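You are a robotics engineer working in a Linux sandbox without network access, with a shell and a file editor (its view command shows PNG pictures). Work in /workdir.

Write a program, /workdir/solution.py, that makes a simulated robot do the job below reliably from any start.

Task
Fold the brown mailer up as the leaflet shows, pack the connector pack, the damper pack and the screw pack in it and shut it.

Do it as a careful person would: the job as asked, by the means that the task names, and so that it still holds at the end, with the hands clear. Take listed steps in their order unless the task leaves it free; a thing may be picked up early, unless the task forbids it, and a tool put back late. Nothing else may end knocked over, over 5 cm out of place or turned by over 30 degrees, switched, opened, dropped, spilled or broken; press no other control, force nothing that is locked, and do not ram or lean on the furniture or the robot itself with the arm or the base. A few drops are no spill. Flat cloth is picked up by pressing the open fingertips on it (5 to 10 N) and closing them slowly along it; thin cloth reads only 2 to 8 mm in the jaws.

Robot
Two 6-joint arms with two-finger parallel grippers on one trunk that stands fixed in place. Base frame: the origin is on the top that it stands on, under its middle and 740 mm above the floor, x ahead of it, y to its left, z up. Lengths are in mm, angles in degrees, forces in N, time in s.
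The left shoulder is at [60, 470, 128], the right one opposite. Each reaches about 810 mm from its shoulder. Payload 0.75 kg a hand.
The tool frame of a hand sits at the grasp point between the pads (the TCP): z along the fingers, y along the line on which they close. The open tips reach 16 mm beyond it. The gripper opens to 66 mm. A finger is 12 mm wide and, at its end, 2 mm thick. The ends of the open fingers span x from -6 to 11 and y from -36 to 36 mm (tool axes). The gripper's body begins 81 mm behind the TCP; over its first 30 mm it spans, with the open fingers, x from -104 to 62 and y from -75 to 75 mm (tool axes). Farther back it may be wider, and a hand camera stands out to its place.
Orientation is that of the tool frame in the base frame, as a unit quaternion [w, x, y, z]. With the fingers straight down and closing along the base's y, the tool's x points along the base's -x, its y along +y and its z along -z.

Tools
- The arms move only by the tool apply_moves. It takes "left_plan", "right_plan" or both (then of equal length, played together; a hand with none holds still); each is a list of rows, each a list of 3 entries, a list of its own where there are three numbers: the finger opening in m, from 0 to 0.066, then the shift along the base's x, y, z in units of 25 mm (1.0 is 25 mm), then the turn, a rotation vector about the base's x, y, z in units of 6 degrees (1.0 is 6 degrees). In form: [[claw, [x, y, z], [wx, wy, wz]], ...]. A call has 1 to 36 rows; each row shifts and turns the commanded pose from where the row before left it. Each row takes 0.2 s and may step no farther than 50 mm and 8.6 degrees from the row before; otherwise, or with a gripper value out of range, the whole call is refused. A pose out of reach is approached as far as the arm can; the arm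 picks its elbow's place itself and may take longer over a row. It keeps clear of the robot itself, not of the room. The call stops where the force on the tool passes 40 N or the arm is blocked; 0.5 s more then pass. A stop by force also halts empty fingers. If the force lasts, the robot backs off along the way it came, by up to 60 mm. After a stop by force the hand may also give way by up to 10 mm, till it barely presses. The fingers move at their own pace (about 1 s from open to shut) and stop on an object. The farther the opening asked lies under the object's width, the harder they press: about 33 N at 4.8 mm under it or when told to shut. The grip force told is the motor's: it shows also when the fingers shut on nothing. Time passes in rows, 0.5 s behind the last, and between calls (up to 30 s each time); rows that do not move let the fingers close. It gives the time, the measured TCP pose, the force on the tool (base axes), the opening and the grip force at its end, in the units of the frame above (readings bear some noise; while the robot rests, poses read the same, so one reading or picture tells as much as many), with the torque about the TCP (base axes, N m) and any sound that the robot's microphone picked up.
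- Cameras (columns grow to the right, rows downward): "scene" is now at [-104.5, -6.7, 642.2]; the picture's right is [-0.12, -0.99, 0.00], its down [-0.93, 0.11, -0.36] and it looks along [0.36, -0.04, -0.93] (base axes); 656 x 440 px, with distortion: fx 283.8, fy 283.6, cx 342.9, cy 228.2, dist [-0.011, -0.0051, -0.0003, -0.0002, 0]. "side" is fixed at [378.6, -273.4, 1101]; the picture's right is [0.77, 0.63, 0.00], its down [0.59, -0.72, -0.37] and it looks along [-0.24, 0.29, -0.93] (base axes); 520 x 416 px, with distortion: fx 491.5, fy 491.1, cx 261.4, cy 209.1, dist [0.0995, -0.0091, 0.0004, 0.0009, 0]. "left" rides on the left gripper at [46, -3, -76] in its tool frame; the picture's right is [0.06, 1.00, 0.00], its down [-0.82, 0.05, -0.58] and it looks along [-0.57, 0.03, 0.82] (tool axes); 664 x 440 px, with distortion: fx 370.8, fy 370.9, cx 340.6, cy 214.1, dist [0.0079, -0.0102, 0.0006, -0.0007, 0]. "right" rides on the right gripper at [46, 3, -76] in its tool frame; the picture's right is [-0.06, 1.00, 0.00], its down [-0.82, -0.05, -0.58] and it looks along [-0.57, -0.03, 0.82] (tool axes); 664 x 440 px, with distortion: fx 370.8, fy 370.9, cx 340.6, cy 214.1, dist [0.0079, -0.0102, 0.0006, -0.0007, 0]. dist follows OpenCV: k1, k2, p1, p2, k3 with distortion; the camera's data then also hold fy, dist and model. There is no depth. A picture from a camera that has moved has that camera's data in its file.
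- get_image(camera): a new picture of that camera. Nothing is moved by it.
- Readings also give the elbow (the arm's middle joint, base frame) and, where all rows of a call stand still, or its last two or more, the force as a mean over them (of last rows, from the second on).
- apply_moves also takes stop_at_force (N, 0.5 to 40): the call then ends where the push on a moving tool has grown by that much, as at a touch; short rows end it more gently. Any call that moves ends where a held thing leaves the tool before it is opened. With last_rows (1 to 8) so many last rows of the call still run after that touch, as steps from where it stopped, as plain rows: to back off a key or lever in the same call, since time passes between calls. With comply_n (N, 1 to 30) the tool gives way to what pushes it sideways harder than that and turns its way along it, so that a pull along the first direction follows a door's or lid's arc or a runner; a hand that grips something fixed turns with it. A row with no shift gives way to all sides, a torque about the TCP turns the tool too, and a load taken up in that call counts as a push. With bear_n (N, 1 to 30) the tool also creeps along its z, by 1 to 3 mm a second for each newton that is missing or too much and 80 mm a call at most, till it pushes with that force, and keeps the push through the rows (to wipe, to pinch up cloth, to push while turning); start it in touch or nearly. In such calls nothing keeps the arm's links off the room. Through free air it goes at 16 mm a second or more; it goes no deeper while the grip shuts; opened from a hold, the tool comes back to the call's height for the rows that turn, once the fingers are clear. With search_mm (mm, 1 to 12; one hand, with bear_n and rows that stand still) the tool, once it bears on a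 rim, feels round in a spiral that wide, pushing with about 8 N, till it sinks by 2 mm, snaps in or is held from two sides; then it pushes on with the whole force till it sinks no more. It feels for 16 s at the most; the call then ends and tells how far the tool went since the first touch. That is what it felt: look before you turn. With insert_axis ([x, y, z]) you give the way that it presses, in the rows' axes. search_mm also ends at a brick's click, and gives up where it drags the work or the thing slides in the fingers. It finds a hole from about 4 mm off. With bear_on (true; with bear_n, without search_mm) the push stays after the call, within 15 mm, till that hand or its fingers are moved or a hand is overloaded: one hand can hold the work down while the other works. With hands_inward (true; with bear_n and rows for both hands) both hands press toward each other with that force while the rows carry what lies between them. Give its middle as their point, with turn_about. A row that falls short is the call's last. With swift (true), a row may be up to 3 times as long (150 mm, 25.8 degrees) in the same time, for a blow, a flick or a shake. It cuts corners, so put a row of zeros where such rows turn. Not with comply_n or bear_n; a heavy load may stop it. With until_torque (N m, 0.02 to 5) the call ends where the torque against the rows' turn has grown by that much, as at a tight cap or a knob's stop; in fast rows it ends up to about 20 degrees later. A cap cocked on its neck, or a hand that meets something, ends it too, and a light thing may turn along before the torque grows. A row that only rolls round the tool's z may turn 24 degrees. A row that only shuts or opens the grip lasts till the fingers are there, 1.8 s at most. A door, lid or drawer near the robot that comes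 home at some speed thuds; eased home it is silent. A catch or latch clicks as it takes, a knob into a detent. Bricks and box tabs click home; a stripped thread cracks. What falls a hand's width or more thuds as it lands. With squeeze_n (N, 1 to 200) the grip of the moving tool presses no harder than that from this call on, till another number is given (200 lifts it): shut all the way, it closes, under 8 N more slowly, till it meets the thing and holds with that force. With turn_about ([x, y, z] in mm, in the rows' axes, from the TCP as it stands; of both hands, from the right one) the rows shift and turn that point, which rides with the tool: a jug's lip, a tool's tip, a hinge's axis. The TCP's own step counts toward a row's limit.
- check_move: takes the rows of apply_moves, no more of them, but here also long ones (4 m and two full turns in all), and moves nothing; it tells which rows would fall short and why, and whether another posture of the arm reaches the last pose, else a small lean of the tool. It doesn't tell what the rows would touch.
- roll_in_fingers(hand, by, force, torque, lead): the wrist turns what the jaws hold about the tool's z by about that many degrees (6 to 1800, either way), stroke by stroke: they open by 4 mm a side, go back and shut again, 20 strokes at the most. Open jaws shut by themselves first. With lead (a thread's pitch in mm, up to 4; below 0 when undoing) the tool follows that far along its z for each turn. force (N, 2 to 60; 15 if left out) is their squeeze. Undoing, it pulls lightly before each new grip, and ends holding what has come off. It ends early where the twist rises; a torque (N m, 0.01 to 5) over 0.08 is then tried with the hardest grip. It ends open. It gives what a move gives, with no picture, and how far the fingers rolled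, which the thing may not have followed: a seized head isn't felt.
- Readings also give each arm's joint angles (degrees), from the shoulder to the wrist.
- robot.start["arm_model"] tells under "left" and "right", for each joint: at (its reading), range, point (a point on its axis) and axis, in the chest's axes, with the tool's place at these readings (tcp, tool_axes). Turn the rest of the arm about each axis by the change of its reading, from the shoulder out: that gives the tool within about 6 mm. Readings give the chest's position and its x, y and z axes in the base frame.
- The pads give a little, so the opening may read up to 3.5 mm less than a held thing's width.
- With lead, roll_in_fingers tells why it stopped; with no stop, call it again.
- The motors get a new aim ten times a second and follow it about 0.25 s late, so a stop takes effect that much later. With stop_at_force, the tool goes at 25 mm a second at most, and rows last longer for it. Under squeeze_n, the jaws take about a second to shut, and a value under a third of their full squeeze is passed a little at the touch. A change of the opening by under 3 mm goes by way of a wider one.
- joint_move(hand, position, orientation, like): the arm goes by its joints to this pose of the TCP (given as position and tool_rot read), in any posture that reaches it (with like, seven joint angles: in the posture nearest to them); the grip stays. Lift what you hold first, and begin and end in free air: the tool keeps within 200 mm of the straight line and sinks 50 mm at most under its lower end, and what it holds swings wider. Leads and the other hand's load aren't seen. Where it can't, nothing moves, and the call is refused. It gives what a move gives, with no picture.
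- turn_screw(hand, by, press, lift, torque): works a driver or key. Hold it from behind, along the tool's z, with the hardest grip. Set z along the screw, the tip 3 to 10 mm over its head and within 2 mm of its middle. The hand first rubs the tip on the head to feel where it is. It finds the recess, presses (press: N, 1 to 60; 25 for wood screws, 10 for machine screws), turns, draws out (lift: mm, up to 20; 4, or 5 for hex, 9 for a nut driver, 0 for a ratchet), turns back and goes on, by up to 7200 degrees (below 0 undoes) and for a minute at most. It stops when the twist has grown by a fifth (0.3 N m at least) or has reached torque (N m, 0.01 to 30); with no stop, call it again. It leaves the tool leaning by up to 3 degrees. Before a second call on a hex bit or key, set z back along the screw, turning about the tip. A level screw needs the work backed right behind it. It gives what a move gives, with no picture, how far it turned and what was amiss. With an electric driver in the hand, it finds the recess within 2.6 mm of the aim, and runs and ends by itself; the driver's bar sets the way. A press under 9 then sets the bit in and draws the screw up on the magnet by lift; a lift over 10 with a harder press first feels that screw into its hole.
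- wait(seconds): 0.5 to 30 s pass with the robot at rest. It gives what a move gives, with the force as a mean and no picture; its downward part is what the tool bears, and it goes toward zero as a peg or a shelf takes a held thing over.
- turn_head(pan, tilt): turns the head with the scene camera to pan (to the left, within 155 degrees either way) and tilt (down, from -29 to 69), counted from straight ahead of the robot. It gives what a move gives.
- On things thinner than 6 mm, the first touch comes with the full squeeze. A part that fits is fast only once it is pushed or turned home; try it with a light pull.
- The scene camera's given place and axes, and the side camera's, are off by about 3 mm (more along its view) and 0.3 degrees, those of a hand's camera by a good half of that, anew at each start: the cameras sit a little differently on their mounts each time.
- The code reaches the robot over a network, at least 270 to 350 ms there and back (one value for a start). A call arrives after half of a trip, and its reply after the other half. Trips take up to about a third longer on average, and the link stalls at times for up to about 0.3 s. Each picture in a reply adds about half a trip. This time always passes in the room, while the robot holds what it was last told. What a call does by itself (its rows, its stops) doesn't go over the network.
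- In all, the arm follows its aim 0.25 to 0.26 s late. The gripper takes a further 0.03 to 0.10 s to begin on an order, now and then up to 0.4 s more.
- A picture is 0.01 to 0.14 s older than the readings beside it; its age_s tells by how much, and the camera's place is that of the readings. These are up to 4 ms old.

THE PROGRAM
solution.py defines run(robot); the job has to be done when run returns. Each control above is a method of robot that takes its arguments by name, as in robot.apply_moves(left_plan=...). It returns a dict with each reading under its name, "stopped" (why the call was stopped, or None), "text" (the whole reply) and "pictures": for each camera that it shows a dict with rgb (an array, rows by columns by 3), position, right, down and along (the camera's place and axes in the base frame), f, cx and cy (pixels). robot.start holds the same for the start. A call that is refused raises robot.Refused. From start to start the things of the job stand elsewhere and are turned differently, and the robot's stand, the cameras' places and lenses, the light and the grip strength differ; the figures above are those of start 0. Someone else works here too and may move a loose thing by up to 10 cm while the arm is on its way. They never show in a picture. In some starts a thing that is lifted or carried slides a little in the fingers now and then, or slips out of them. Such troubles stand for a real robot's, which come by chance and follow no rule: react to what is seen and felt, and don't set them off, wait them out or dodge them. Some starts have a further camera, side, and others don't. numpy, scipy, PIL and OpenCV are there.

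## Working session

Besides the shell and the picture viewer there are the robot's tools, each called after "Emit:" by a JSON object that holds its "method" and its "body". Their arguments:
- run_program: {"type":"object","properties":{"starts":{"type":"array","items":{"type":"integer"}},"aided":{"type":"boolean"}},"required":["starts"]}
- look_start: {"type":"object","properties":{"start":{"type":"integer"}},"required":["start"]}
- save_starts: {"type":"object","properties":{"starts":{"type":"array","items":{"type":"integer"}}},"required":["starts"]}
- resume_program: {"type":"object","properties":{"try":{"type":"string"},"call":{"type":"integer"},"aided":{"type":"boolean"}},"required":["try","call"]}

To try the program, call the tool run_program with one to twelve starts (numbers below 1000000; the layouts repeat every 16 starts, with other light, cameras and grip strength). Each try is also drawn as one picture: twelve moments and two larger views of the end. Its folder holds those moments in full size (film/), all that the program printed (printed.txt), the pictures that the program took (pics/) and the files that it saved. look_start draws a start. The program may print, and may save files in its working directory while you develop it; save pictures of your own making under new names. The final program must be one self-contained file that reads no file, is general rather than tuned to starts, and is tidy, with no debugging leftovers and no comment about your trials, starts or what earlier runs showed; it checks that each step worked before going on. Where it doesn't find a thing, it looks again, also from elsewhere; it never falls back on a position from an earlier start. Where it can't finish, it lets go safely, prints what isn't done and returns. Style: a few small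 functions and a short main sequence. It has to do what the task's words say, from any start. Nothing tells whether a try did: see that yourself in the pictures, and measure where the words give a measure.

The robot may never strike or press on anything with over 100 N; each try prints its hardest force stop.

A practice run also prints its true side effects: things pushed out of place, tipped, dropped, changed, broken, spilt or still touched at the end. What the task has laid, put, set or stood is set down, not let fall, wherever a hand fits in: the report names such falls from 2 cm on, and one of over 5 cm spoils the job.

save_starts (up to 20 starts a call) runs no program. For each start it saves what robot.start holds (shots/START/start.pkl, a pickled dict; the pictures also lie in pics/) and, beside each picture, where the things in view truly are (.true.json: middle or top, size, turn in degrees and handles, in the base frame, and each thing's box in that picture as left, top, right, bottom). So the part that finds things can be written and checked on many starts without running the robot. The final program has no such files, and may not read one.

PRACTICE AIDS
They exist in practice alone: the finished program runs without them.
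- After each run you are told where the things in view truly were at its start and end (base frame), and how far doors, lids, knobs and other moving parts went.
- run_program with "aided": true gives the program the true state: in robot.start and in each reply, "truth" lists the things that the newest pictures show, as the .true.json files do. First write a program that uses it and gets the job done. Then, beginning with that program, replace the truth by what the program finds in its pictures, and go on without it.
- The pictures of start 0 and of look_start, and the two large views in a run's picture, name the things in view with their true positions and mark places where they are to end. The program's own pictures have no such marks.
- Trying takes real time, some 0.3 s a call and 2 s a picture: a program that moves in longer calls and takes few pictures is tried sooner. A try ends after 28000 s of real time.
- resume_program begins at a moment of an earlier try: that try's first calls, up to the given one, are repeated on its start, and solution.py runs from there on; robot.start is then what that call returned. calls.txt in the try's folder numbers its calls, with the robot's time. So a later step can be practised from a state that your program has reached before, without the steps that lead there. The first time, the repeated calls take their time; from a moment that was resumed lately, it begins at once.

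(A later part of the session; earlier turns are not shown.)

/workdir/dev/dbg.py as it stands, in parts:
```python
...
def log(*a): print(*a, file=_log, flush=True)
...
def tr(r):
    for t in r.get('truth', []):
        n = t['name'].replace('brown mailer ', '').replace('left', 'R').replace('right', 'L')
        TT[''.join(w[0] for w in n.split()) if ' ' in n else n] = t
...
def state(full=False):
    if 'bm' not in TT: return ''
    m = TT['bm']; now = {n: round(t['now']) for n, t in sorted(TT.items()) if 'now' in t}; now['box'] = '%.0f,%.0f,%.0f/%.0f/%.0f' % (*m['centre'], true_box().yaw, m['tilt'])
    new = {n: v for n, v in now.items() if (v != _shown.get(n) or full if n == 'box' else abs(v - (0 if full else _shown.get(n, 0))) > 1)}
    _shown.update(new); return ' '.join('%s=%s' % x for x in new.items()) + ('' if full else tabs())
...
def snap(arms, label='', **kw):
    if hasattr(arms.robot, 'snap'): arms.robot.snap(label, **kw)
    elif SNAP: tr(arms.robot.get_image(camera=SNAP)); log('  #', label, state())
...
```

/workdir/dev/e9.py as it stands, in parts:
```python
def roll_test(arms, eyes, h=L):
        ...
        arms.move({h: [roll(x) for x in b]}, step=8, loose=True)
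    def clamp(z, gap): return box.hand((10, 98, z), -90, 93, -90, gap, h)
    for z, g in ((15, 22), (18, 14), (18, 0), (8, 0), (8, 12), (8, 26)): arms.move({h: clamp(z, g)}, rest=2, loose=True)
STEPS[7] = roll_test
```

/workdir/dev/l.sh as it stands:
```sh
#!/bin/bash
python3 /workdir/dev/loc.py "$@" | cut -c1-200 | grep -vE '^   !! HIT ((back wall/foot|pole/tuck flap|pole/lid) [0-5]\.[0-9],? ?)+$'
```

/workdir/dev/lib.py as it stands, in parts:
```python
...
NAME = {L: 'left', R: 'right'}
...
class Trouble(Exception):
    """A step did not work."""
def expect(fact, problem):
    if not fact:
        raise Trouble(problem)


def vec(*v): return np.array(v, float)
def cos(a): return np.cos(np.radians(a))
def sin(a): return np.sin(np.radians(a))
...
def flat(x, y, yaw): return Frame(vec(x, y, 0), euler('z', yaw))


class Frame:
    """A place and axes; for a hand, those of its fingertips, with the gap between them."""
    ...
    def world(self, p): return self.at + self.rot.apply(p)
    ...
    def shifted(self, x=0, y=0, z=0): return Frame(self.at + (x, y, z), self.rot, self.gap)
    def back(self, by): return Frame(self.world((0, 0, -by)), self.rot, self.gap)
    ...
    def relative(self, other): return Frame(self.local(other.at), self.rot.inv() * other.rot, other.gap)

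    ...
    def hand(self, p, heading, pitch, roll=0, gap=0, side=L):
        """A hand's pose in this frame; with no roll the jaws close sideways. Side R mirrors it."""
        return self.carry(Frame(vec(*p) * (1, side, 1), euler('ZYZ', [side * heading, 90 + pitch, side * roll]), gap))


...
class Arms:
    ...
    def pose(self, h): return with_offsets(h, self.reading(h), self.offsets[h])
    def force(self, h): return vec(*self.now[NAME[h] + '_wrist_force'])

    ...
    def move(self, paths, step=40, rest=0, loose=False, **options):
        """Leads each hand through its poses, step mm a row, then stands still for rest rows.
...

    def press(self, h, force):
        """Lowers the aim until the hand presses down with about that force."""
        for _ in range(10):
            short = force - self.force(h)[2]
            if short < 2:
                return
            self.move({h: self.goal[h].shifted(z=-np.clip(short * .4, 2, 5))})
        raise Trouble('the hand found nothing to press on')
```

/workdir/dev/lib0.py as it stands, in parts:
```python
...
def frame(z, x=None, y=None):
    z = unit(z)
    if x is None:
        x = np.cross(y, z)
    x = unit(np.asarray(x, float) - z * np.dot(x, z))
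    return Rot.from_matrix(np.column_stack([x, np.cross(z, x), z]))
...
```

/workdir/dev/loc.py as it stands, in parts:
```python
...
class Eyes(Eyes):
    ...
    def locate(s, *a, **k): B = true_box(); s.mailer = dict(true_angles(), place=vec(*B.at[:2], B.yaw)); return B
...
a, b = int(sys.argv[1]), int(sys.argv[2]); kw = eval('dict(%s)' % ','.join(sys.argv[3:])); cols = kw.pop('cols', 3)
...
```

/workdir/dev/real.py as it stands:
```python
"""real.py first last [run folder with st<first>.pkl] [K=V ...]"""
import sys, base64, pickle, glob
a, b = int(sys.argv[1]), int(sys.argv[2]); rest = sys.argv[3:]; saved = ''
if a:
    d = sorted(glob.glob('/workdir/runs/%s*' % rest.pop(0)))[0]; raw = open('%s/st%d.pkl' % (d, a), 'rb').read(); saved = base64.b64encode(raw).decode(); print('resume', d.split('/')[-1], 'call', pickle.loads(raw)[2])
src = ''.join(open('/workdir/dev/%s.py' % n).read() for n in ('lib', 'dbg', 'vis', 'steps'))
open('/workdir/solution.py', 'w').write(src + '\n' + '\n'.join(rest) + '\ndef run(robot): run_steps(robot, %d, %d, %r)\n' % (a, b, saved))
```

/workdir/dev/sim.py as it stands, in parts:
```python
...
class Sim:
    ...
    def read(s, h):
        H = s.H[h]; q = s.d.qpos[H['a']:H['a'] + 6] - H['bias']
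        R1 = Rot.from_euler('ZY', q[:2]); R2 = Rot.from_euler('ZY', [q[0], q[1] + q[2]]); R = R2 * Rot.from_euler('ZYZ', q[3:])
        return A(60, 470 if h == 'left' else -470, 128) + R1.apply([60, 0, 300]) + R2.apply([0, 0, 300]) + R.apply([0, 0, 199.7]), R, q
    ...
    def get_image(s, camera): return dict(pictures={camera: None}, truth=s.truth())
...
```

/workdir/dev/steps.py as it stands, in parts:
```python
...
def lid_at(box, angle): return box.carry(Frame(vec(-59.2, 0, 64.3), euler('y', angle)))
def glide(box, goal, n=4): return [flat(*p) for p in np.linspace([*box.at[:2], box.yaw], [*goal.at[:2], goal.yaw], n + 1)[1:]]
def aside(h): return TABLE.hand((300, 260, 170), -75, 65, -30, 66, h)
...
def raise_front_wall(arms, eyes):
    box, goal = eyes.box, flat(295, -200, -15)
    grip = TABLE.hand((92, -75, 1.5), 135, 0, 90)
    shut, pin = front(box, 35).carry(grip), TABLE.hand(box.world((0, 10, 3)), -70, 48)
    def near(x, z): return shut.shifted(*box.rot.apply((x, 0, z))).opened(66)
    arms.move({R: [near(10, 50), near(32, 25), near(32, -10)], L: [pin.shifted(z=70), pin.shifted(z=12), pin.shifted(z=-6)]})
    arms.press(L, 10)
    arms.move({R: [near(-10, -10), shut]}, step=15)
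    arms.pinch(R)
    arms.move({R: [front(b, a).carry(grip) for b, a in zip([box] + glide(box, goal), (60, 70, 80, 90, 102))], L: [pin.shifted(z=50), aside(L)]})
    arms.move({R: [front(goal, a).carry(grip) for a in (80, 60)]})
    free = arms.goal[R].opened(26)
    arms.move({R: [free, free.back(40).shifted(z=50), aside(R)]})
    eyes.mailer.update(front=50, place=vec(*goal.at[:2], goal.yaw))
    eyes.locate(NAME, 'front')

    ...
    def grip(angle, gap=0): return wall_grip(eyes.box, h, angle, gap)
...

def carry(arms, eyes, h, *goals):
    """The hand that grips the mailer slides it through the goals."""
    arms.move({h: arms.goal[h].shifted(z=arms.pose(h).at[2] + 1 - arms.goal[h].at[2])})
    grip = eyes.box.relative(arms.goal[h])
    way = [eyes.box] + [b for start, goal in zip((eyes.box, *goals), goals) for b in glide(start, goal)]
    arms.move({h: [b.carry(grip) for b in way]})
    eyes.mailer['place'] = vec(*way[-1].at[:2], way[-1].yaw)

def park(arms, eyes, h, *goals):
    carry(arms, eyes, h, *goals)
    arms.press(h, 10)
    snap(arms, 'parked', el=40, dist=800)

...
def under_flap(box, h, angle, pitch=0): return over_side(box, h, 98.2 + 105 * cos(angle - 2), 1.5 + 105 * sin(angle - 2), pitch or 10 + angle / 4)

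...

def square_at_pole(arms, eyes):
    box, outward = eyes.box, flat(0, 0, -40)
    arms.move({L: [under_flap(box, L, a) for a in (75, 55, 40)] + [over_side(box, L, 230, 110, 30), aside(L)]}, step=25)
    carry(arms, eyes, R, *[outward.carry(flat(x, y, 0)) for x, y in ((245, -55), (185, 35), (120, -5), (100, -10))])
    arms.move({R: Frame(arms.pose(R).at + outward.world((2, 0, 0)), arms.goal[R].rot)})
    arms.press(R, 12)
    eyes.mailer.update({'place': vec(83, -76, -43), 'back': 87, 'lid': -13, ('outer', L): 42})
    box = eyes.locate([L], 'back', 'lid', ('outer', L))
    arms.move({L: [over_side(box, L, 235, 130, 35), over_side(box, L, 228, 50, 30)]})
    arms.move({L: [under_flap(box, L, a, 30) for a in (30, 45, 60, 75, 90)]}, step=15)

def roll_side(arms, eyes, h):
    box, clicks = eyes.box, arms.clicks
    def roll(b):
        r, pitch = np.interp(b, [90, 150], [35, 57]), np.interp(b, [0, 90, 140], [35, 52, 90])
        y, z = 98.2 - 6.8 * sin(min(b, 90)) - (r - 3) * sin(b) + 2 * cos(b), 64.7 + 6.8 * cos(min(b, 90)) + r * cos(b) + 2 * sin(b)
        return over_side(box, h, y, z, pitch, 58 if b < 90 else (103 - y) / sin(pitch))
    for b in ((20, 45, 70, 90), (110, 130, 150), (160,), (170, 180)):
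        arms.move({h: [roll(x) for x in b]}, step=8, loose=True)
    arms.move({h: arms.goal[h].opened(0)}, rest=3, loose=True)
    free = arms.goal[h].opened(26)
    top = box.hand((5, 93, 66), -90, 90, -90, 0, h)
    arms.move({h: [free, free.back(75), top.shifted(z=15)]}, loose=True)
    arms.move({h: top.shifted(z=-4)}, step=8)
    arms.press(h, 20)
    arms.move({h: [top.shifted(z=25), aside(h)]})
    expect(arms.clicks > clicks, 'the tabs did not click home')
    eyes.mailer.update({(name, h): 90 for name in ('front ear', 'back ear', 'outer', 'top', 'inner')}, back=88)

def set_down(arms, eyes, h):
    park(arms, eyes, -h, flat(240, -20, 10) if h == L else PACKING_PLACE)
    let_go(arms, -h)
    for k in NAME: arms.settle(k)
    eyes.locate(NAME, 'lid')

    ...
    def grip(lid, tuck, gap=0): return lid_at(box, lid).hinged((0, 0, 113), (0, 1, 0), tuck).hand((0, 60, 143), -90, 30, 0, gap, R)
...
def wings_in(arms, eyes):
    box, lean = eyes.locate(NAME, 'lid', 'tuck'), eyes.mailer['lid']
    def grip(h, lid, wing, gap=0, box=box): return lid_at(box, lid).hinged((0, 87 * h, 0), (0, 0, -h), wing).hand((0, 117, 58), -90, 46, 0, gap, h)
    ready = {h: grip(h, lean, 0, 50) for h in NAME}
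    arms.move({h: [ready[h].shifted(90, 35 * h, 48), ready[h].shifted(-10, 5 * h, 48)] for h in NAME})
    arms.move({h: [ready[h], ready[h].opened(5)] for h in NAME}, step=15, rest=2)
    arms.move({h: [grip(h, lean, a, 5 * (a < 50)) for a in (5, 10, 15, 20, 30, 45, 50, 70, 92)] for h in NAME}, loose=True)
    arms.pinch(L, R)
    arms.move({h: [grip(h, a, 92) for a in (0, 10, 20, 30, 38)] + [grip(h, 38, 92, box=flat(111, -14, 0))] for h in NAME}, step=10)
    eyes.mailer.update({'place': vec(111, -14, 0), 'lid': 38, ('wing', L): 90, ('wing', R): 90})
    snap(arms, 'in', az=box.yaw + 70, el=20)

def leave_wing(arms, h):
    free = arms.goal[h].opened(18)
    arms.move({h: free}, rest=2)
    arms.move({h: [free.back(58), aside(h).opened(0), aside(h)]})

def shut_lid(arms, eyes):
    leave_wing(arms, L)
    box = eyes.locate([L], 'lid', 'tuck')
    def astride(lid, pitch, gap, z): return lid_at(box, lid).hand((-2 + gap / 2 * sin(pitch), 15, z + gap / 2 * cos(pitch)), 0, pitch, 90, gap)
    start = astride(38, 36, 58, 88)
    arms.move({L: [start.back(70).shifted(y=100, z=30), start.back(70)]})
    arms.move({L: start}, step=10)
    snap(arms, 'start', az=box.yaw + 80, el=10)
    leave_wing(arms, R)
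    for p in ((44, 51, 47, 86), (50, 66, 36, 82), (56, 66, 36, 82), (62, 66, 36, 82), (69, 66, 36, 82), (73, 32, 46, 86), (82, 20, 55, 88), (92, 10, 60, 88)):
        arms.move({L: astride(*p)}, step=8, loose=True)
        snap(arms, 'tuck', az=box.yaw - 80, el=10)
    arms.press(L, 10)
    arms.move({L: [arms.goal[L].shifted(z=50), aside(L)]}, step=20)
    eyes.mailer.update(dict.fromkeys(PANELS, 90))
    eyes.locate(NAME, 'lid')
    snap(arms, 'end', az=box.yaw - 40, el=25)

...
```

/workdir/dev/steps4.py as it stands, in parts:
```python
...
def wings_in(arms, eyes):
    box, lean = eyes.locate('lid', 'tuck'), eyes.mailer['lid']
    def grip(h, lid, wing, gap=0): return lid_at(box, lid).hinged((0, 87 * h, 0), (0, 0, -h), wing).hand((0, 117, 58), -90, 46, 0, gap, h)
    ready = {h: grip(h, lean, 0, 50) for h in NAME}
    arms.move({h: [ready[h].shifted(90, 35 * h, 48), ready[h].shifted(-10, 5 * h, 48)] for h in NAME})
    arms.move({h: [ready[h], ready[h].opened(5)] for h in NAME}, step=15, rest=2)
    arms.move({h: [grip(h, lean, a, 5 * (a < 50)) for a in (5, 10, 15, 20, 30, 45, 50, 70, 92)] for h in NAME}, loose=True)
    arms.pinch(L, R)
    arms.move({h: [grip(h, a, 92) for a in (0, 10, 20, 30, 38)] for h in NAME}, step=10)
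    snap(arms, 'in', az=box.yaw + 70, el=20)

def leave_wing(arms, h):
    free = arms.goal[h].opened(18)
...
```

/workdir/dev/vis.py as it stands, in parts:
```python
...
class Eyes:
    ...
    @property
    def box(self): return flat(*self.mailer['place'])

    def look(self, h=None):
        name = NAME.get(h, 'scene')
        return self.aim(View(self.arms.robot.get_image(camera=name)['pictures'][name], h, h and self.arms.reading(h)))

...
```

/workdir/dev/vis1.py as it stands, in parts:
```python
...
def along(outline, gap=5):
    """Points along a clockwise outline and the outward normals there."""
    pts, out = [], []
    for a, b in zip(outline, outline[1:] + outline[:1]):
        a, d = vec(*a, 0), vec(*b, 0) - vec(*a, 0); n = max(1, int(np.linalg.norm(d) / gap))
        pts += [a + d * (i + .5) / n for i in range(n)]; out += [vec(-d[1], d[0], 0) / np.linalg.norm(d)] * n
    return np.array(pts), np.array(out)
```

View /workdir/m1.png

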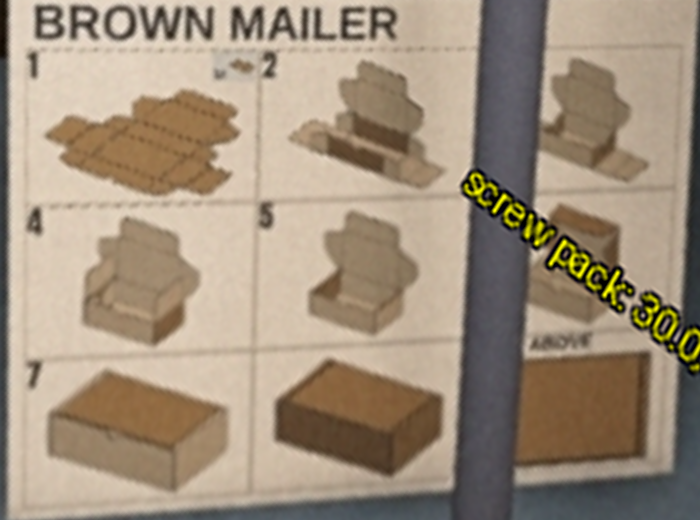

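```bash
cd /workdir/dev && cp steps.py steps5.py && python3 - <<'EOF'
s=open('steps.py').read()
def sub(a,b,new):
    global s
    i=s.index(a); j=s.index(b,i); s=s[:i]+new+s[j:]
sub('def carry(arms','def park','''def carry(arms, eyes, h, *goals, both=False):
    """The hand that grips the mailer slides it through the goals; with both, the other hand goes along."""
    arms.move({h: arms.goal[h].shifted(z=arms.pose(h).at[2] + 1 - arms.goal[h].at[2])})
    way = [eyes.box] + [b for start, goal in zip((eyes.box, *goals), goals) for b in glide(start, goal)]
    arms.move({k: [b.carry(way[0].relative(arms.goal[k])) for b in way] for k in (NAME if both else [h])})
    eyes.mailer['place'] = vec(*way[-1].at[:2], way[-1].yaw)

''')
sub('def square_at_pole','def roll_side','''def square_at_pole(arms, eyes):
    outward = flat(0, 0, -40)
    arms.move({L: under_flap(eyes.box, L, 90)})
    carry(arms, eyes, R, *[outward.carry(flat(x, y, 0)) for x, y in ((245, -55), (185, 35), (120, -5), (100, -10))], both=True)
    eyes.mailer.update({'place': vec(*outward.world((112, -5, 0))[:2], -42), 'back': 87, 'lid': -13, ('outer', L): 85, ('back ear', L): 88})
    arms.move({R: Frame(arms.pose(R).at + outward.world((2, 0, 0)), arms.goal[R].rot), L: under_flap(eyes.box, L, 90)})
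    arms.press(R, 12)
    eyes.locate([], 'back', 'lid', ('outer', L))

''')
sub('    for b in ((20, 45, 70, 90)','def set_down','''    def clamp(z, gap): return box.hand((10, 98, z), -90, 93, -90, gap, h)
    top = box.hand((5, 93, 66), -90, 90, -90, 0, h)
    arms.move({h: [roll(b) for b in (20, 45, 70, 90, 110, 130, 150, 160)]}, step=8, loose=True)
    for _ in range(3):
        for z, gap in ((15, 22), (18, 14), (18, 0), (8, 0), (8, 12), (8, 26)):
            arms.move({h: clamp(z, gap)}, rest=2, loose=True)
        arms.move({h: [clamp(82, 26), top.shifted(z=15)]}, loose=True)
        arms.move({h: top.shifted(z=-4)}, step=8)
        arms.press(h, 20)
        arms.move({h: top.shifted(z=25)})
        if arms.clicks > clicks:
            break
        arms.move({h: [clamp(90, 60), clamp(15, 60)]}, step=20)
    expect(arms.clicks > clicks, 'the tabs did not click home')
    arms.move({h: aside(h)})
    eyes.mailer.update({(name, h): 90 for name in ('front ear', 'back ear', 'outer', 'top', 'inner')}, back=86)

''')
sub("    arms.move({h: [grip(h, a, 92) for a in (0, 10","def leave_wing",'''    arms.move({h: [grip(h, a, 92) for a in (0, 10, 20, 30, 38)] for h in NAME}, step=10)
    snap(arms, 'in', az=box.yaw + 70, el=20)

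''')
sub("def shut_lid","    arms.press(L, 10)\n    arms.move({L: [arms.goal[L].shifted(z=50)",'''def shut_lid(arms, eyes):
    def astride(lid, pitch, gap, z): return lid_at(box, lid).hand((-2 + gap / 2 * sin(pitch), 15, z + gap / 2 * cos(pitch)), 0, pitch, 90, gap)
    box = eyes.box
    start = astride(38, 36, 58, 88)
    leave_wing(arms, L)
    arms.move({L: [start.back(70).shifted(y=100, z=30), start.back(70)]})
    arms.move({L: [start, astride(38, 51, 47, 86)]}, step=10, loose=True)
    snap(arms, 'start', az=box.yaw + 80, el=10)
    leave_wing(arms, R)
    eyes.mailer['place'][0] = 110
    box = eyes.box
    for p in ((42, 66, 36, 82), (50, 66, 36, 82), (56, 66, 36, 82), (62, 66, 36, 82), (69, 66, 36, 82), (73, 32, 46, 86), (82, 20, 55, 88), (92, 10, 60, 88)):
        arms.move({L: astride(*p)}, step=8, loose=True)
        snap(arms, 'tuck', az=box.yaw - 80, el=10)
''')
open('steps.py','w').write(s)
EOF
./l.sh 1 8 n=2 | sed -n '/== 5/,$p'
```

```text
== 5 raise_sideleft Lbe=79 Lfe=88 bw=68 fw=87 lid=-24 box=239,-115,1/-25/0
121 r(60 -59 31) e(0 0 0) r0 F(0 0 -2) g2 | box=239,-117,2/-25/0
123 r(61 -58 31) e(0 0 0) r0 F(0 -4 1) g2 | bw=57 box=280,-61,2/-25/1
124 r(61 -58 30) e(0 0 2) r0 F(0 -7 12) g2 | box=281,-60,1/-25/0
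128 l(26 205 -22) e(1 0 3) r0 F(3 1 0) g0 | 
131 l(19 97 107) e(5 6 0) r1 F(-1 3 -2) g0 | Lbe=90 Lfe=90 Liw=3 Low=90 Lwt=4 box=279,-59,1/-24/0
== 6 square_at_pole Lbe=90 Lfe=90 Liw=3 Low=90 Lwt=4 bw=57 fw=88 lid=-25 box=279,-59,1/-24/0
132 l(17 104 107) e(3 3 0) r1 F(5 0 0) g0 | Lbe=87 Low=86 box=280,-58,1/-24/0
134 r(60 -59 30) e(-2 1 -1) r0 F(-1 0 -3) g2 | box=279,-59,2/-24/0
139 l(0 102 107) e(3 3 1) r1 F(5 0 0) g0 r(60 -59 29) e(6 1 -1) r1 F(7 -2 3) g2 | Lbe=89 Low=79 Lwt=22 bw=90 lid=-19 box=79,-76,2/-42/0
140 r(60 -59 29) e(0 0 0) r0 F(-1 1 0) g2 l(13 106 107) e(0 0 0) r0 F(-5 2 2) g0 | box=79,-78,1/-41/0
141 r(59 -60 29) e(1 0 5) r0 F(6 -11 25) g2 | box=79,-78,1/-40/0
== 7 roll_sideleft Lbe=89 Lfe=89 Liw=2 Low=78 Lwt=21 bw=89 fw=89 lid=-18 box=79,-78,1/-40/0
146 l(12 85 17) e(2 -2 5) r1 F(0 -2 4) g32 | Liw=49 Low=89 Lwt=106 tabL(64.9 6.4)
147 l(10 94 17) e(0 -4 2) r1 F(0 -1 -2) g22 | Liw=66 tabL(82.1 0.9)
148 l(10 93 18) e(-1 -4 0) r1 F(0 -2 -6) g14 | Liw=71 Lwt=104 box=79,-77,2/-40/0 tabL(86.0 0.4)
   !! sound: a click
150 l(10 95 20) e(-1 -2 2) r0 F(-1 -5 -4) g8 | Liw=91 Lwt=90 tabL(92.7 1.7)
152 l(8 95 18) e(0 -1 10) r1 F(-3 -1 16) g8 | box=80,-77,1/-41/0 tabL(92.7 1.6)
153 l(8 96 6) e(-1 0 -2) r0 F(0 -1 1) g12 |  tabL(92.1 1.7)
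155 l(7 98 4) e(-1 1 -4) r0 F(0 -1 1) g26 |  tabL(92.0 1.7)
157 l(3 92 81) e(0 0 0) r0 F(5 -4 0) g0 |  tabL(91.8 1.7)
158 l(3 91 66) e(0 0 4) r0 F(-1 0 10) g0 |  tabL(92.1 1.6)
159 l(3 91 66) e(0 0 8) r0 F(-3 1 15) g0 | 
160 l(3 91 66) e(0 0 10) r0 F(-2 1 17) g0 |  tabL(92.1 1.5)
161 l(3 91 66) e(0 -1 12) r1 F(-3 2 18) g0 | Liw=89 tabL(92.0 1.5)
162 l(3 92 90) e(0 0 -1) r0 F(0 1 -1) g0 |  tabL(91.4 1.7)
165 l(-55 398 170) e(0 0 0) r0 F(4 0 1) g66 | 
== 8 set_downleft Lbe=90 Lfe=90 Liw=90 Low=90 Lwt=90 bw=89 fw=88 lid=-18 box=80,-77,1/-41/0
166 r(59 -58 27) e(2 0 0) r0 F(0 1 -4) g2 | box=79,-79,2/-40/0
169 r(60 -58 27) e(-1 1 0) r0 F(-4 -2 1) g2 | bw=83 lid=-24 box=237,-21,2/10/1
170 r(60 -58 26) e(0 1 2) r0 F(-2 -2 7) g2 | box=238,-21,1/10/0 tabL(91.3 1.7)
171 r(61 -58 26) e(0 1 4) r0 F(-3 -3 12) g2 | 
174 r(20 -246 170) e(0 0 0) r0 F(3 2 1) g66 | fw=83 tabL(91.4 1.7)
== end Lbe=90 Lfe=90 Liw=90 Low=90 Lwt=90 bw=83 fw=83 lid=-24 box=238,-21,1/10/0
```

```bash
cd /workdir/dev && python3 - <<'EOF'
s=open('steps.py').read()
s=s.replace("    arms.move({L: under_flap(eyes.box, L, 90)})\n","").replace("L: under_flap(eyes.box, L, 90)})","L: under_flap(eyes.box, L, 94)})")
open('steps.py','w').write(s)
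EOF
python3 real.py 6 8 038_start14 "SNAP=None"
```

```text
resume 038_start14 call 95
```

Emit:
{"method": "resume_program", "body": {"try": "038_start14", "call": 95, "aided": true}}

```text
start 14: the program ran to its end; ended at 248 s after 37 calls; force stops 0; side effects: spares box front is still touched; spares box back is still touched; spares box right front ear is still touched; spares box right back ear is still touched; picture: runs/041_start14/film.png
truly, at the start (base frame, mm): brown mailer middle [169.0, -53.0, 2.0], turned 109.0 degrees; connector pack middle [124.0, 289.0, 28.0], turned 119.0 degrees; brown mailer inside top [165.0, -54.0, 3.0], turned 109.0 degrees; damper pack middle [192.0, 328.0, 23.0], turned 124.0 degrees; screw pack middle [55.0, 249.0, 22.0], turned 114.0 degrees; brown mailer front wall middle [254.0, -23.0, 2.0], turned to 0.0 degrees (shut 90.0, open 0.0); brown mailer right front ear middle [212.0, 91.0, 2.0], turned to -0.0 degrees (shut 90.0, open 0.0); brown mailer left front ear middle [293.0, -138.0, 2.0], turned to -0.0 degrees (shut 90.0, open 0.0); brown mailer right outer wall middle [125.0, 69.0, 2.0], turned to -0.0 degrees (shut 90.0, open 0.0); brown mailer right wall top middle [114.0, 102.0, 2.0], turned to 0.0 degrees (shut 90.0, open 0.0); brown mailer left outer wall middle [212.0, -176.0, 2.0], turned to -0.0 degrees (shut 90.0, open 0.0); brown mailer right inner wall middle [102.0, 135.0, 2.0], turned to 0.0 degrees (shut 90.0, open 0.0); brown mailer back wall middle [83.0, -83.0, 2.0], turned to -0.0 degrees (shut 90.0, open 0.0); brown mailer left wall top middle [223.0, -209.0, 2.0], turned to 0.0 degrees (shut 90.0, open 0.0); brown mailer right back ear middle [44.0, 31.0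, 2.0], turned to 0.0 degrees (shut 90.0, open 0.0); brown mailer left inner wall middle [235.0, -241.0, 2.0], turned to 0.0 degrees (shut 90.0, open 0.0)
truly, at the end (base frame, mm): brown mailer middle [81.0, -73.0, 2.0], turned 48.0 degrees; connector pack middle [124.0, 289.0, 28.0], turned 119.0 degrees; brown mailer inside top [78.0, -70.0, 3.0], turned 48.0 degrees; damper pack middle [192.0, 328.0, 23.0], turned 124.0 degrees; screw pack middle [55.0, 249.0, 22.0], turned 114.0 degrees; brown mailer right front ear middle [179.0, -18.0, 33.0], turned to 65.8 degrees (shut 90.0, open 0.0); brown mailer right back ear middle [125.0, 26.0, 31.0], turned to 72.4 degrees (shut 90.0, open 0.0); brown mailer right outer wall middle [168.0, 24.0, 2.0], turned to 1.5 degrees (shut 90.0, open 0.0); brown mailer left front ear middle [46.0, -203.0, 32.0], turned to -0.8 degrees (shut 90.0, open 0.0); brown mailer front wall middle [126.0, -113.0, 33.0], turned to 87.6 degrees (shut 90.0, open 0.0); brown mailer right inner wall middle [185.0, 43.0, 37.0], turned to 65.0 degrees (shut 90.0, open 0.0); brown mailer right wall top middle [190.0, 50.0, 6.0], turned to 43.3 degrees (shut 90.0, open 0.0); brown mailer left outer wall middle [-6.0, -170.0, 2.0], turned to 0.4 degrees (shut 90.0, open 0.0); brown mailer back wall middle [38.0, -34.0, 33.0], turned to 92.0 degrees (shut 90.0, open 0.0); brown mailer right lid wing middle [103.0, 56.0, 121.0], turned to -1.4 degrees (shut 90.0, open 0.0); brown mailer left wall top middle [-29.0, -196.0, 2.0], turned to -0.0 degrees (shut 90.0, open 0.0)
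truly, parts that move: brown mailer front wall turns from 90 (shut) to 0 (open) degrees: 0 at the start, 0 to 99.3 on the way, 87.6 at the end; brown mailer right front ear turns from 90 (shut) to 0 (open) degrees: -0 at the start, -0.8 to 163.3 on the way, 65.8 at the end; brown mailer left front ear turns from 90 (shut) to 0 (open) degrees: -0 at the start, -0.9 to -0 on the way, -0.8 at the end; brown mailer right outer wall turns from 90 (shut) to 0 (open) degrees: -0 at the start, -0.6 to 90.3 on the way, 1.5 at the end; brown mailer right wall top turns from 90 (shut) to 0 (open) degrees: 0 at the start, 0 to 80.1 on the way, 43.3 at the end; brown mailer left outer wall turns from 90 (shut) to 0 (open) degrees: -0 at the start, -0 to 1 on the way, 0.4 at the end; brown mailer right inner wall turns from 90 (shut) to 0 (open) degrees: 0 at the start, 0 to 113.2 on the way, 65 at the end; brown mailer back wall turns from 90 (shut) to 0 (open) degrees: -0 at the start, -0 to 137 on the way, 92 at the end
```

```bash
cd /workdir/dev && cat ../runs/041*/log.txt | cut -c1-190; python3 real.py 18 19 038_start2
```

```text
== 6 square_at_pole call 95 Lbe=89 Lfe=90 Liw=6 Low=89 Lwt=7 bw=47 fw=88 lid=-15 box=279,-60,2/-24/0
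192 r(65 -59 27) e(0 1 -1) r0 F(-1 -1 0) g2 | 
197 l(3 93 104) e(4 4 -3) r1 F(5 1 0) g0 r(64 -57 27) e(11 5 -1) r2 F(11 -3 10) g2 | fw=90 box=78,-75,2/-42/0
198 r(65 -57 27) e(-1 0 0) r1 F(0 0 4) g2 l(13 97 107) e(0 0 0) r0 F(-3 2 -1) g0 | Liw=4 Llw=-2 Lwt=4 fw=88 box=79,-75,2/-42/0
199 r(64 -57 27) e(-1 1 3) r1 F(6 -11 22) g2 | 
  see 0 [ 81.7 -73.3 -40.3] err [2.7 1.7 1.7] bw 102(47) lid -26(-14) Low 94(89) q 0.88
== 7 roll_sideleft call 100 Lbe=90 Lfe=89 Liw=4 Llw=-2 Low=89 Lwt=4 bw=47 fw=89 lid=-14 box=79,-75,2/-42/0
204 l(9 85 17) e(0 -5 6) r1 F(0 -2 3) g32 | Liw=87 Lwt=69 bw=91 box=79,-74,2/-42/0 tabL(66.6 9.5)
206 l(6 97 18) e(-2 -4 3) r0 F(-2 0 -2) g22 | Liw=105 tabL(85.6 4.5)
207 l(7 96 19) e(-2 -4 1) r0 F(-1 -1 -2) g14 | Liw=110 tabL(90.0 4.2)
209 l(7 96 19) e(-2 -5 1) r1 F(1 -2 0) g8 | Liw=112 tabL(91.9 4.2)
210 l(7 96 19) e(-1 -5 11) r1 F(-4 2 19) g8 | 
212 l(6 96 10) e(-2 -4 2) r1 F(0 -1 3) g12 | Lwt=66 box=80,-74,2/-42/0 tabL(91.3 4.4)
213 l(6 98 8) e(-2 -2 0) r0 F(-2 0 1) g26 | Liw=110 Lwt=64 tabL(86.4 4.9)
215 l(2 94 78) e(0 0 -3) r1 F(3 -4 0) g0 | Lbe=88 Lfe=86 Liw=67 Low=51 Lwt=39 box=81,-74,2/-42/1
217 l(2 94 65) e(0 0 3) r1 F(-1 0 12) g0 | Liw=77 Low=48 Lwt=44 box=81,-74,2/-42/0
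218 l(1 93 65) e(-1 -1 6) r1 F(-2 1 14) g0 | Lfe=89
219 l(2 93 65) e(-1 -1 9) r1 F(-4 3 16) g0 | 
220 l(2 93 65) e(-1 -1 11) r1 F(-5 4 18) g0 | Lfe=91
221 l(0 94 85) e(-2 0 -6) r0 F(0 0 0) g0 | Lfe=85 Liw=66 Lwt=39
224 l(13 107 17) e(6 8 2) r1 F(0 1 3) g60 | Lfe=87 Liw=86 Low=5 Lwt=80
226 l(9 103 14) e(2 4 -1) r0 F(-1 2 1) g22 | Liw=101 Low=9 Lwt=74
227 l(8 101 17) e(0 2 -1) r1 F(-2 2 0) g14 | Lfe=89 Low=11 Lwt=71
229 l(7 97 17) e(-1 -1 -1) r0 F(0 0 0) g2 | Lfe=87 Low=8 Lwt=66 box=81,-73,2/-42/0
231 l(7 91 16) e(-1 -7 8) r1 F(-3 0 15) g2 | Lbe=94 Lfe=94 Liw=93 Low=13 Lwt=62
233 l(7 93 10) e(-1 -5 2) r1 F(0 -2 3) g12 | Lbe=87 Lfe=88 Liw=97 Low=0
235 l(6 88 10) e(-2 -10 2) r2 F(1 -4 4) g25 | Lbe=85 Lfe=86 Liw=110 Lwt=47
236 l(4 94 77) e(1 1 -4) r0 F(4 -3 -1) g0 | Lbe=78 Lfe=84 Liw=65 Low=3 Lwt=44
238 l(3 94 63) e(0 0 1) r0 F(0 0 1) g0 | 
239 l(4 94 58) e(1 0 1) r0 F(0 -1 0) g0 | 
240 l(3 93 53) e(0 0 1) r0 F(0 0 1) g0 | 
241 l(4 93 49) e(1 0 2) r0 F(1 0 2) g0 | 
242 l(3 94 43) e(1 0 1) r0 F(0 -1 1) g0 | 
243 l(4 93 39) e(1 0 2) r0 F(1 0 1) g0 | 
244 l(4 93 33) e(1 0 1) r0 F(0 0 1) g0 | Lfe=81
245 l(3 94 29) e(0 1 2) r0 F(0 0 2) g0 | Lfe=77
246 l(4 93 24) e(1 0 2) r0 F(1 -1 2) g0 | Lfe=74
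247 l(5 92 20) e(2 -1 3) r1 F(1 -2 4) g0 | Lfe=71
248 l(5 93 14) e(2 -1 2) r0 F(2 -2 3) g0 | Lbe=73 Lfe=66
TROUBLE the hand found nothing to press on
== end call 132 Lbe=73 Lfe=66 Liw=65 Low=2 Lwt=43 bw=92 fw=88 lid=-14 box=81,-73,2/-42/0
resume 038_start2 call 243
```

Emit:
{"method": "resume_program", "body": {"try": "038_start2", "call": 243, "aided": true}}

```text
start 2: the program ran to its end; ended at 545 s after 41 calls; force stops 0; side effects: none; picture: runs/042_start2/film.png
truly, at the start (base frame, mm): brown mailer middle [168.0, -78.0, 2.0], turned 118.0 degrees; connector pack middle [116.0, 256.0, 28.0], turned 106.0 degrees; brown mailer inside top [164.0, -80.0, 3.0], turned 118.0 degrees; damper pack middle [191.0, 279.0, 23.0], turned 111.0 degrees; screw pack middle [40.0, 232.0, 22.0], turned 101.0 degrees; brown mailer left inner wall middle [262.0, -254.0, 2.0], turned to 0.0 degrees (shut 90.0, open 0.0); brown mailer left wall top middle [245.0, -224.0, 2.0], turned to 0.0 degrees (shut 90.0, open 0.0); brown mailer left outer wall middle [229.0, -193.0, 2.0], turned to -0.0 degrees (shut 90.0, open 0.0); brown mailer left front ear middle [304.0, -143.0, 2.0], turned to -0.0 degrees (shut 90.0, open 0.0); brown mailer left back ear middle [146.0, -227.0, 2.0], turned to 0.0 degrees (shut 90.0, open 0.0); parts board middle [113.0, 255.0, 6.0], turned 107.0 degrees; brown mailer left lid wing middle [61.0, -260.0, 2.0], turned to 0.0 degrees (shut 90.0, open 0.0)
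truly, at the end (base frame, mm): brown mailer left wall top middle [134.0, -121.0, 64.0], turned to 91.1 degrees (shut 90.0, open 0.0); parts board middle [113.0, 255.0, 6.0], turned 107.0 degrees; brown mailer left outer wall middle [135.0, -124.0, 33.0], turned to 89.5 degrees (shut 90.0, open 0.0); brown mailer left inner wall middle [134.0, -117.0, 33.0], turned to 88.3 degrees (shut 90.0, open 0.0); brown mailer right wall top middle [109.0, 68.0, 64.0], turned to 91.4 degrees (shut 90.0, open 0.0); brown mailer right outer wall middle [108.0, 71.0, 33.0], turned to 89.5 degrees (shut 90.0, open 0.0); brown mailer front wall middle [182.0, -19.0, 33.0], turned to 87.1 degrees (shut 90.0, open 0.0); brown mailer right inner wall middle [109.0, 64.0, 33.0], turned to 87.9 degrees (shut 90.0, open 0.0); brown mailer tuck flap middle [175.0, -19.0, 32.0], turned to 82.9 degrees (shut 90.0, open 0.0); brown mailer lid middle [116.0, -27.0, 62.0], turned to 96.1 degrees (shut 90.0, open 0.0); brown mailer back wall middle [61.0, -35.0, 33.0], turned to 86.2 degrees (shut 90.0, open 0.0)
truly, parts that move: brown mailer left inner wall turns from 90 (shut) to 0 (open) degrees: 0 at the start, 0 to 109.4 on the way, 88.3 at the end; brown mailer left wall top turns from 90 (shut) to 0 (open) degrees: 0 at the start, 0 to 95 on the way, 91.1 at the end; brown mailer left outer wall turns from 90 (shut) to 0 (open) degrees: -0 at the start, -0 to 90.4 on the way, 89.5 at the end; brown mailer left front ear turns from 90 (shut) to 0 (open) degrees: -0 at the start, -1.2 to 161.1 on the way, 89.5 at the end; brown mailer left back ear turns from 90 (shut) to 0 (open) degrees: 0 at the start, -3.1 to 160.9 on the way, 89.5 at the end; brown mailer left lid wing turns from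 90 (shut) to 0 (open) degrees: 0 at the start, 0 to 90.5 on the way, 89 at the end; brown mailer right front ear turns from 90 (shut) to 0 (open) degrees: -0 at the start, -0.9 to 163.2 on the way, 89.5 at the end; brown mailer front wall turns from 90 (shut) to 0 (open) degrees: 0 at the start, 0 to 99.3 on the way, 87.1 at the end
```

```bash
cd /workdir/dev && cat ../runs/042*/log.txt | cut -c1-190
```

```text
== 18 wings_in call 243 Lbe=90 Lfe=90 Liw=88 Low=90 Lwt=92 Rbe=90 Rfe=90 Riw=88 Row=90 Rwt=92 bw=85 fw=87 lid=-9 tf=56 box=129,-18,2/1/0
  see 0 [126.5 -17.6   1.6] err [-2.5  0.4  0.6] lid -18(-9) tf 50(56) q 0.94 0.90 0.68
   !! joints {1: array([-83.1, -28.2, 137.9,  20.9,  23.8,   0.5])}
478 l(-92 122 167) e(-1 0 0) r0 F(1 3 0) g50 r(-88 -122 168) e(0 1 0) r0 F(1 -2 -1) g50 | lid=-13 tabL(90.6 1.6) tabR(90.6 1.6)
482 l(-84 116 117) e(0 0 -3) r0 F(-1 -1 0) g6 r(-82 -119 117) e(-1 -1 -3) r1 F(0 -1 2) g6 | box=132,-17,2/1/0
486 l(-55 86 128) e(1 0 0) r1 F(0 3 -1) g2 r(-60 -86 130) e(0 0 1) r0 F(-1 -2 0) g2 | Llw=92 Rlw=90 box=136,-16,2/3/1
488 l(-55 86 128) e(1 0 0) r0 F(-1 3 -1) g2 r(-59 -86 130) e(0 0 1) r0 F(-1 -3 -1) g2 | 
491 l(-10 85 92) e(-1 0 1) r0 F(-2 4 2) g2 r(-10 -87 94) e(0 0 3) r0 F(-2 -2 2) g2 | box=136,-16,3/2/1
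  # in lid=43
== 19 shut_lid call 252 Lbe=90 Lfe=90 Liw=88 Llw=93 Low=90 Lwt=92 Rbe=90 Rfe=90 Riw=88 Rlw=90 Row=90 Rwt=92 bw=85 fw=87 lid=43 tf=56 box=136,-16,3/2/1
493 l(-7 84 93) e(0 -1 1) r0 F(0 0 1) g18 | Llw=87 box=136,-16,2/3/0
500 l(178 269 169) e(-1 2 -1) r1 F(2 -1 0) g66 | 
503 l(-6 16 211) e(1 2 1) r0 F(1 4 -2) g58 | 
506 l(11 14 143) e(4 0 9) r1 F(0 5 12) g47 | tf=71 box=136,-17,2/3/0
  # start 
508 r(-10 -86 92) e(1 0 0) r0 F(-1 -3 -2) g17 | Rlw=87
515 r(125 -264 169) e(0 -1 -1) r0 F(2 1 0) g66 | lid=48 tf=68 box=131,-23,2/10/0 tabL(90.7 1.6)
517 l(13 18 125) e(9 -2 4) r1 F(3 0 4) g37 | tf=107 box=120,-23,2/11/0
  # tuck 
519 l(18 19 114) e(6 0 3) r1 F(2 6 2) g39 | lid=54 tf=111 box=120,-23,2/10/0
  # tuck tf=115
521 l(21 19 107) e(4 -2 4) r1 F(0 1 2) g35 | lid=60 box=119,-25,2/9/0
  # tuck 
524 l(25 19 98) e(4 -1 5) r1 F(1 0 3) g35 | lid=65
  # tuck tf=111
526 l(28 20 88) e(5 -1 5) r1 F(1 4 2) g37 | lid=71 box=119,-26,2/8/0
  # tuck 
529 l(34 19 86) e(-4 0 1) r0 F(-1 -4 3) g46 | Llw=89 Rlw=89 lid=76 tf=95
  # tuck 
531 l(41 19 78) e(-7 -1 5) r1 F(-2 1 4) g55 | lid=81 tf=93 box=120,-27,2/8/0
  # tuck 
533 l(46 18 59) e(-4 -1 2) r0 F(-1 -1 3) g60 | lid=94 tf=85 box=121,-26,2/8/0 tabR(90.3 1.6)
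  # tuck box=122,-26,2/8/0
535 l(45 18 57) e(-4 -1 3) r0 F(-2 1 4) g60 | lid=96 tf=83
536 l(45 17 56) e(-4 -1 4) r1 F(0 2 6) g61 |  tabL(90.6 1.6) tabR(90.2 1.7)
537 l(45 18 56) e(-4 -1 6) r1 F(-1 3 8) g61 | box=122,-27,2/8/0
538 l(45 18 56) e(-4 -1 8) r1 F(0 3 14) g61 | 
542 l(215 258 170) e(-2 -2 0) r0 F(2 -2 0) g64 |  tabR(90.7 1.6)
  see 1 [119.3 -26.6   7.9] err [-2.7  0.4 -0.1] lid 85(96) q 0.95 0.90 0.38
  # end 
== end call 284 Lbe=90 Lfe=90 Liw=88 Llw=89 Low=90 Lwt=91 Rbe=90 Rfe=90 Riw=88 Rlw=89 Row=90 Rwt=91 bw=86 fw=87 lid=96 tf=83 box=122,-27,2/8/0
```

```bash
cd /workdir/dev && python3 - <<'EOF'
s=open('steps.py').read()
def sub(a,b,new):
    global s
    i=s.index(a); j=s.index(b,i); s=s[:i]+new+s[j:]
sub('def square_at_pole','def roll_side','''def square_at_pole(arms, eyes):
    outward, held = flat(0, 0, -40), arms.pose(R).relative(eyes.box)
    carry(arms, eyes, R, *[outward.carry(flat(x, y, 0)) for x, y in ((245, -55), (185, 35), (120, -5), (104, -10))], both=True)
    arms.press(R, 13, outward.world((-1, 0, 0)))
    eased = Frame(arms.pose(R).at + outward.world((6, 0, 0)), arms.goal[R].rot)
    eyes.box = eased.carry(held)
    arms.move({R: eased, L: under_flap(eyes.box, L, 94)})
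    arms.press(R, 12)
    eyes.box = arms.pose(R).carry(held)
    log('  box', eyes.mailer['place']); tr(arms.robot.get_image(camera='scene')); log(state())  # DBG

''')
sub("    arms.move({h: [grip(h, a, 92) for a in (0, 10","def leave_wing",'''    eyes.box = flat(107, -14, 0)
    arms.move({h: [grip(h, a, 92) for a in (0, 10, 20, 30, 38)] + [grip(h, 38, 92, box=eyes.box)] for h in NAME}, step=10)
    snap(arms, 'in', az=box.yaw + 70, el=20)

''')
sub("    arms.move({L: [start, astride(38, 51","        arms.move({L: astride(*p)}",'''    arms.move({L: start}, step=10)
    snap(arms, 'start', az=box.yaw + 80, el=10)
    leave_wing(arms, R)
    for p in ((42, 51, 47, 86), (48, 66, 36, 82), (56, 66, 36, 82), (62, 66, 36, 82), (69, 66, 36, 82), (73, 32, 46, 86), (82, 20, 55, 88), (92, 10, 60, 88)):
''')
s=s.replace("    eyes.mailer['place'] = vec(*way[-1].at[:2], way[-1].yaw)\n","    eyes.box = way[-1]\n")
s=s.replace("    eyes.mailer.update(front=50, place=vec(*goal.at[:2], goal.yaw))\n","    eyes.box, eyes.mailer['front'] = goal, 50\n")
open('steps.py','w').write(s)
s=open('vis.py').read()
s=s.replace("""    def box(self): return flat(*self.mailer['place'])
""","""    def box(self): return flat(*self.mailer['place'])

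    @box.setter
    def box(self, frame): self.mailer['place'] = vec(*frame.at[:2], frame.yaw)
""")
open('vis.py','w').write(s)
s=open('lib.py').read()
i=s.index('    def press(')
s=s[:i]+'''    def press(self, h, force, way=vec(0, 0, -1)):
        """Shifts the aim that way until the hand presses with about that force."""
        for _ in range(8):
            short = force + self.force(h) @ way
            if short < 2:
                return
            self.move({h: self.goal[h].shifted(*way * np.clip(short * .4, 2, 5))})
        raise Trouble('the hand found nothing to press on')
'''
open('lib.py','w').write(s)
EOF
python3 real.py 6 8 038_start14 "SNAP=None"
```

```text
resume 038_start14 call 95
```

Emit:
{"method": "resume_program", "body": {"try": "038_start14", "call": 95, "aided": true}}

```text
start 14: the program ran to its end; ended at 248 s after 36 calls; force stops 0; side effects: spares box front is still touched; spares box back is still touched; spares box right front ear is still touched; picture: runs/043_start14/film.png
truly, at the start (base frame, mm): brown mailer middle [169.0, -53.0, 2.0], turned 109.0 degrees; connector pack middle [124.0, 289.0, 28.0], turned 119.0 degrees; brown mailer inside top [165.0, -54.0, 3.0], turned 109.0 degrees; damper pack middle [192.0, 328.0, 23.0], turned 124.0 degrees; screw pack middle [55.0, 249.0, 22.0], turned 114.0 degrees; brown mailer front wall middle [254.0, -23.0, 2.0], turned to 0.0 degrees (shut 90.0, open 0.0); brown mailer right front ear middle [212.0, 91.0, 2.0], turned to -0.0 degrees (shut 90.0, open 0.0); brown mailer left front ear middle [293.0, -138.0, 2.0], turned to -0.0 degrees (shut 90.0, open 0.0); brown mailer right outer wall middle [125.0, 69.0, 2.0], turned to -0.0 degrees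 (shut 90.0, open 0.0); brown mailer right wall top middle [114.0, 102.0, 2.0], turned to 0.0 degrees (shut 90.0, open 0.0); brown mailer left outer wall middle [212.0, -176.0, 2.0], turned to -0.0 degrees (shut 90.0, open 0.0); brown mailer right inner wall middle [102.0, 135.0, 2.0], turned to 0.0 degrees (shut 90.0, open 0.0); brown mailer back wall middle [83.0, -83.0, 2.0], turned to -0.0 degrees (shut 90.0, open 0.0); brown mailer left wall top middle [223.0, -209.0, 2.0], turned to 0.0 degrees (shut 90.0, open 0.0); brown mailer right back ear middle [44.0, 31.0, 2.0], turned to 0.0 degrees (shut 90.0, open 0.0); brown mailer left inner wall middle [235.0, -241.0, 2.0], turned to 0.0 degrees (shut 90.0, open 0.0)
truly, at the end (base frame, mm): brown mailer middle [82.0, -74.0, 2.0], turned 48.0 degrees; connector pack middle [124.0, 289.0, 28.0], turned 119.0 degrees; brown mailer inside top [79.0, -72.0, 3.0], turned 48.0 degrees; damper pack middle [192.0, 328.0, 23.0], turned 124.0 degrees; screw pack middle [55.0, 249.0, 22.0], turned 114.0 degrees; brown mailer right front ear middle [176.0, -22.0, 33.0], turned to 76.2 degrees (shut 90.0, open 0.0); brown mailer right back ear middle [125.0, 25.0, 32.0], turned to 73.5 degrees (shut 90.0, open 0.0); brown mailer right outer wall middle [168.0, 22.0, 8.0], turned to 11.6 degrees (shut 90.0, open 0.0); brown mailer right inner wall middle [180.0, 35.0, 46.0], turned to 62.9 degrees (shut 90.0, open 0.0); brown mailer left front ear middle [47.0, -205.0, 32.0], turned to -0.8 degrees (shut 90.0, open 0.0); brown mailer front wall middle [127.0, -115.0, 33.0], turned to 86.6 degrees (shut 90.0, open 0.0); brown mailer right wall top middle [190.0, 46.0, 17.0], turned to 48.8 degrees (shut 90.0, open 0.0); brown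 mailer left outer wall middle [-5.0, -171.0, 2.0], turned to 0.4 degrees (shut 90.0, open 0.0); brown mailer back wall middle [38.0, -35.0, 33.0], turned to 89.3 degrees (shut 90.0, open 0.0); brown mailer right lid wing middle [100.0, 58.0, 121.0], turned to -1.1 degrees (shut 90.0, open 0.0); brown mailer left wall top middle [-28.0, -197.0, 2.0], turned to -0.0 degrees (shut 90.0, open 0.0)
truly, parts that move: brown mailer front wall turns from 90 (shut) to 0 (open) degrees: 0 at the start, 0 to 90.6 on the way, 86.6 at the end; brown mailer right front ear turns from 90 (shut) to 0 (open) degrees: -0 at the start, -0 to 95.5 on the way, 76.2 at the end; brown mailer left front ear turns from 90 (shut) to 0 (open) degrees: -0 at the start, -0.8 to -0 on the way, -0.8 at the end; brown mailer right outer wall turns from 90 (shut) to 0 (open) degrees: -0 at the start, -0 to 90.3 on the way, 11.6 at the end; brown mailer right wall top turns from 90 (shut) to 0 (open) degrees: 0 at the start, 0 to 91.4 on the way, 48.8 at the end; brown mailer left outer wall turns from 90 (shut) to 0 (open) degrees: -0 at the start, -0 to 0.5 on the way, 0.4 at the end; brown mailer right inner wall turns from 90 (shut) to 0 (open) degrees: 0 at the start, 0 to 112.2 on the way, 62.9 at the end; brown mailer back wall turns from 90 (shut) to 0 (open) degrees: -0 at the start, -0 to 91.3 on the way, 89.3 at the end
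```

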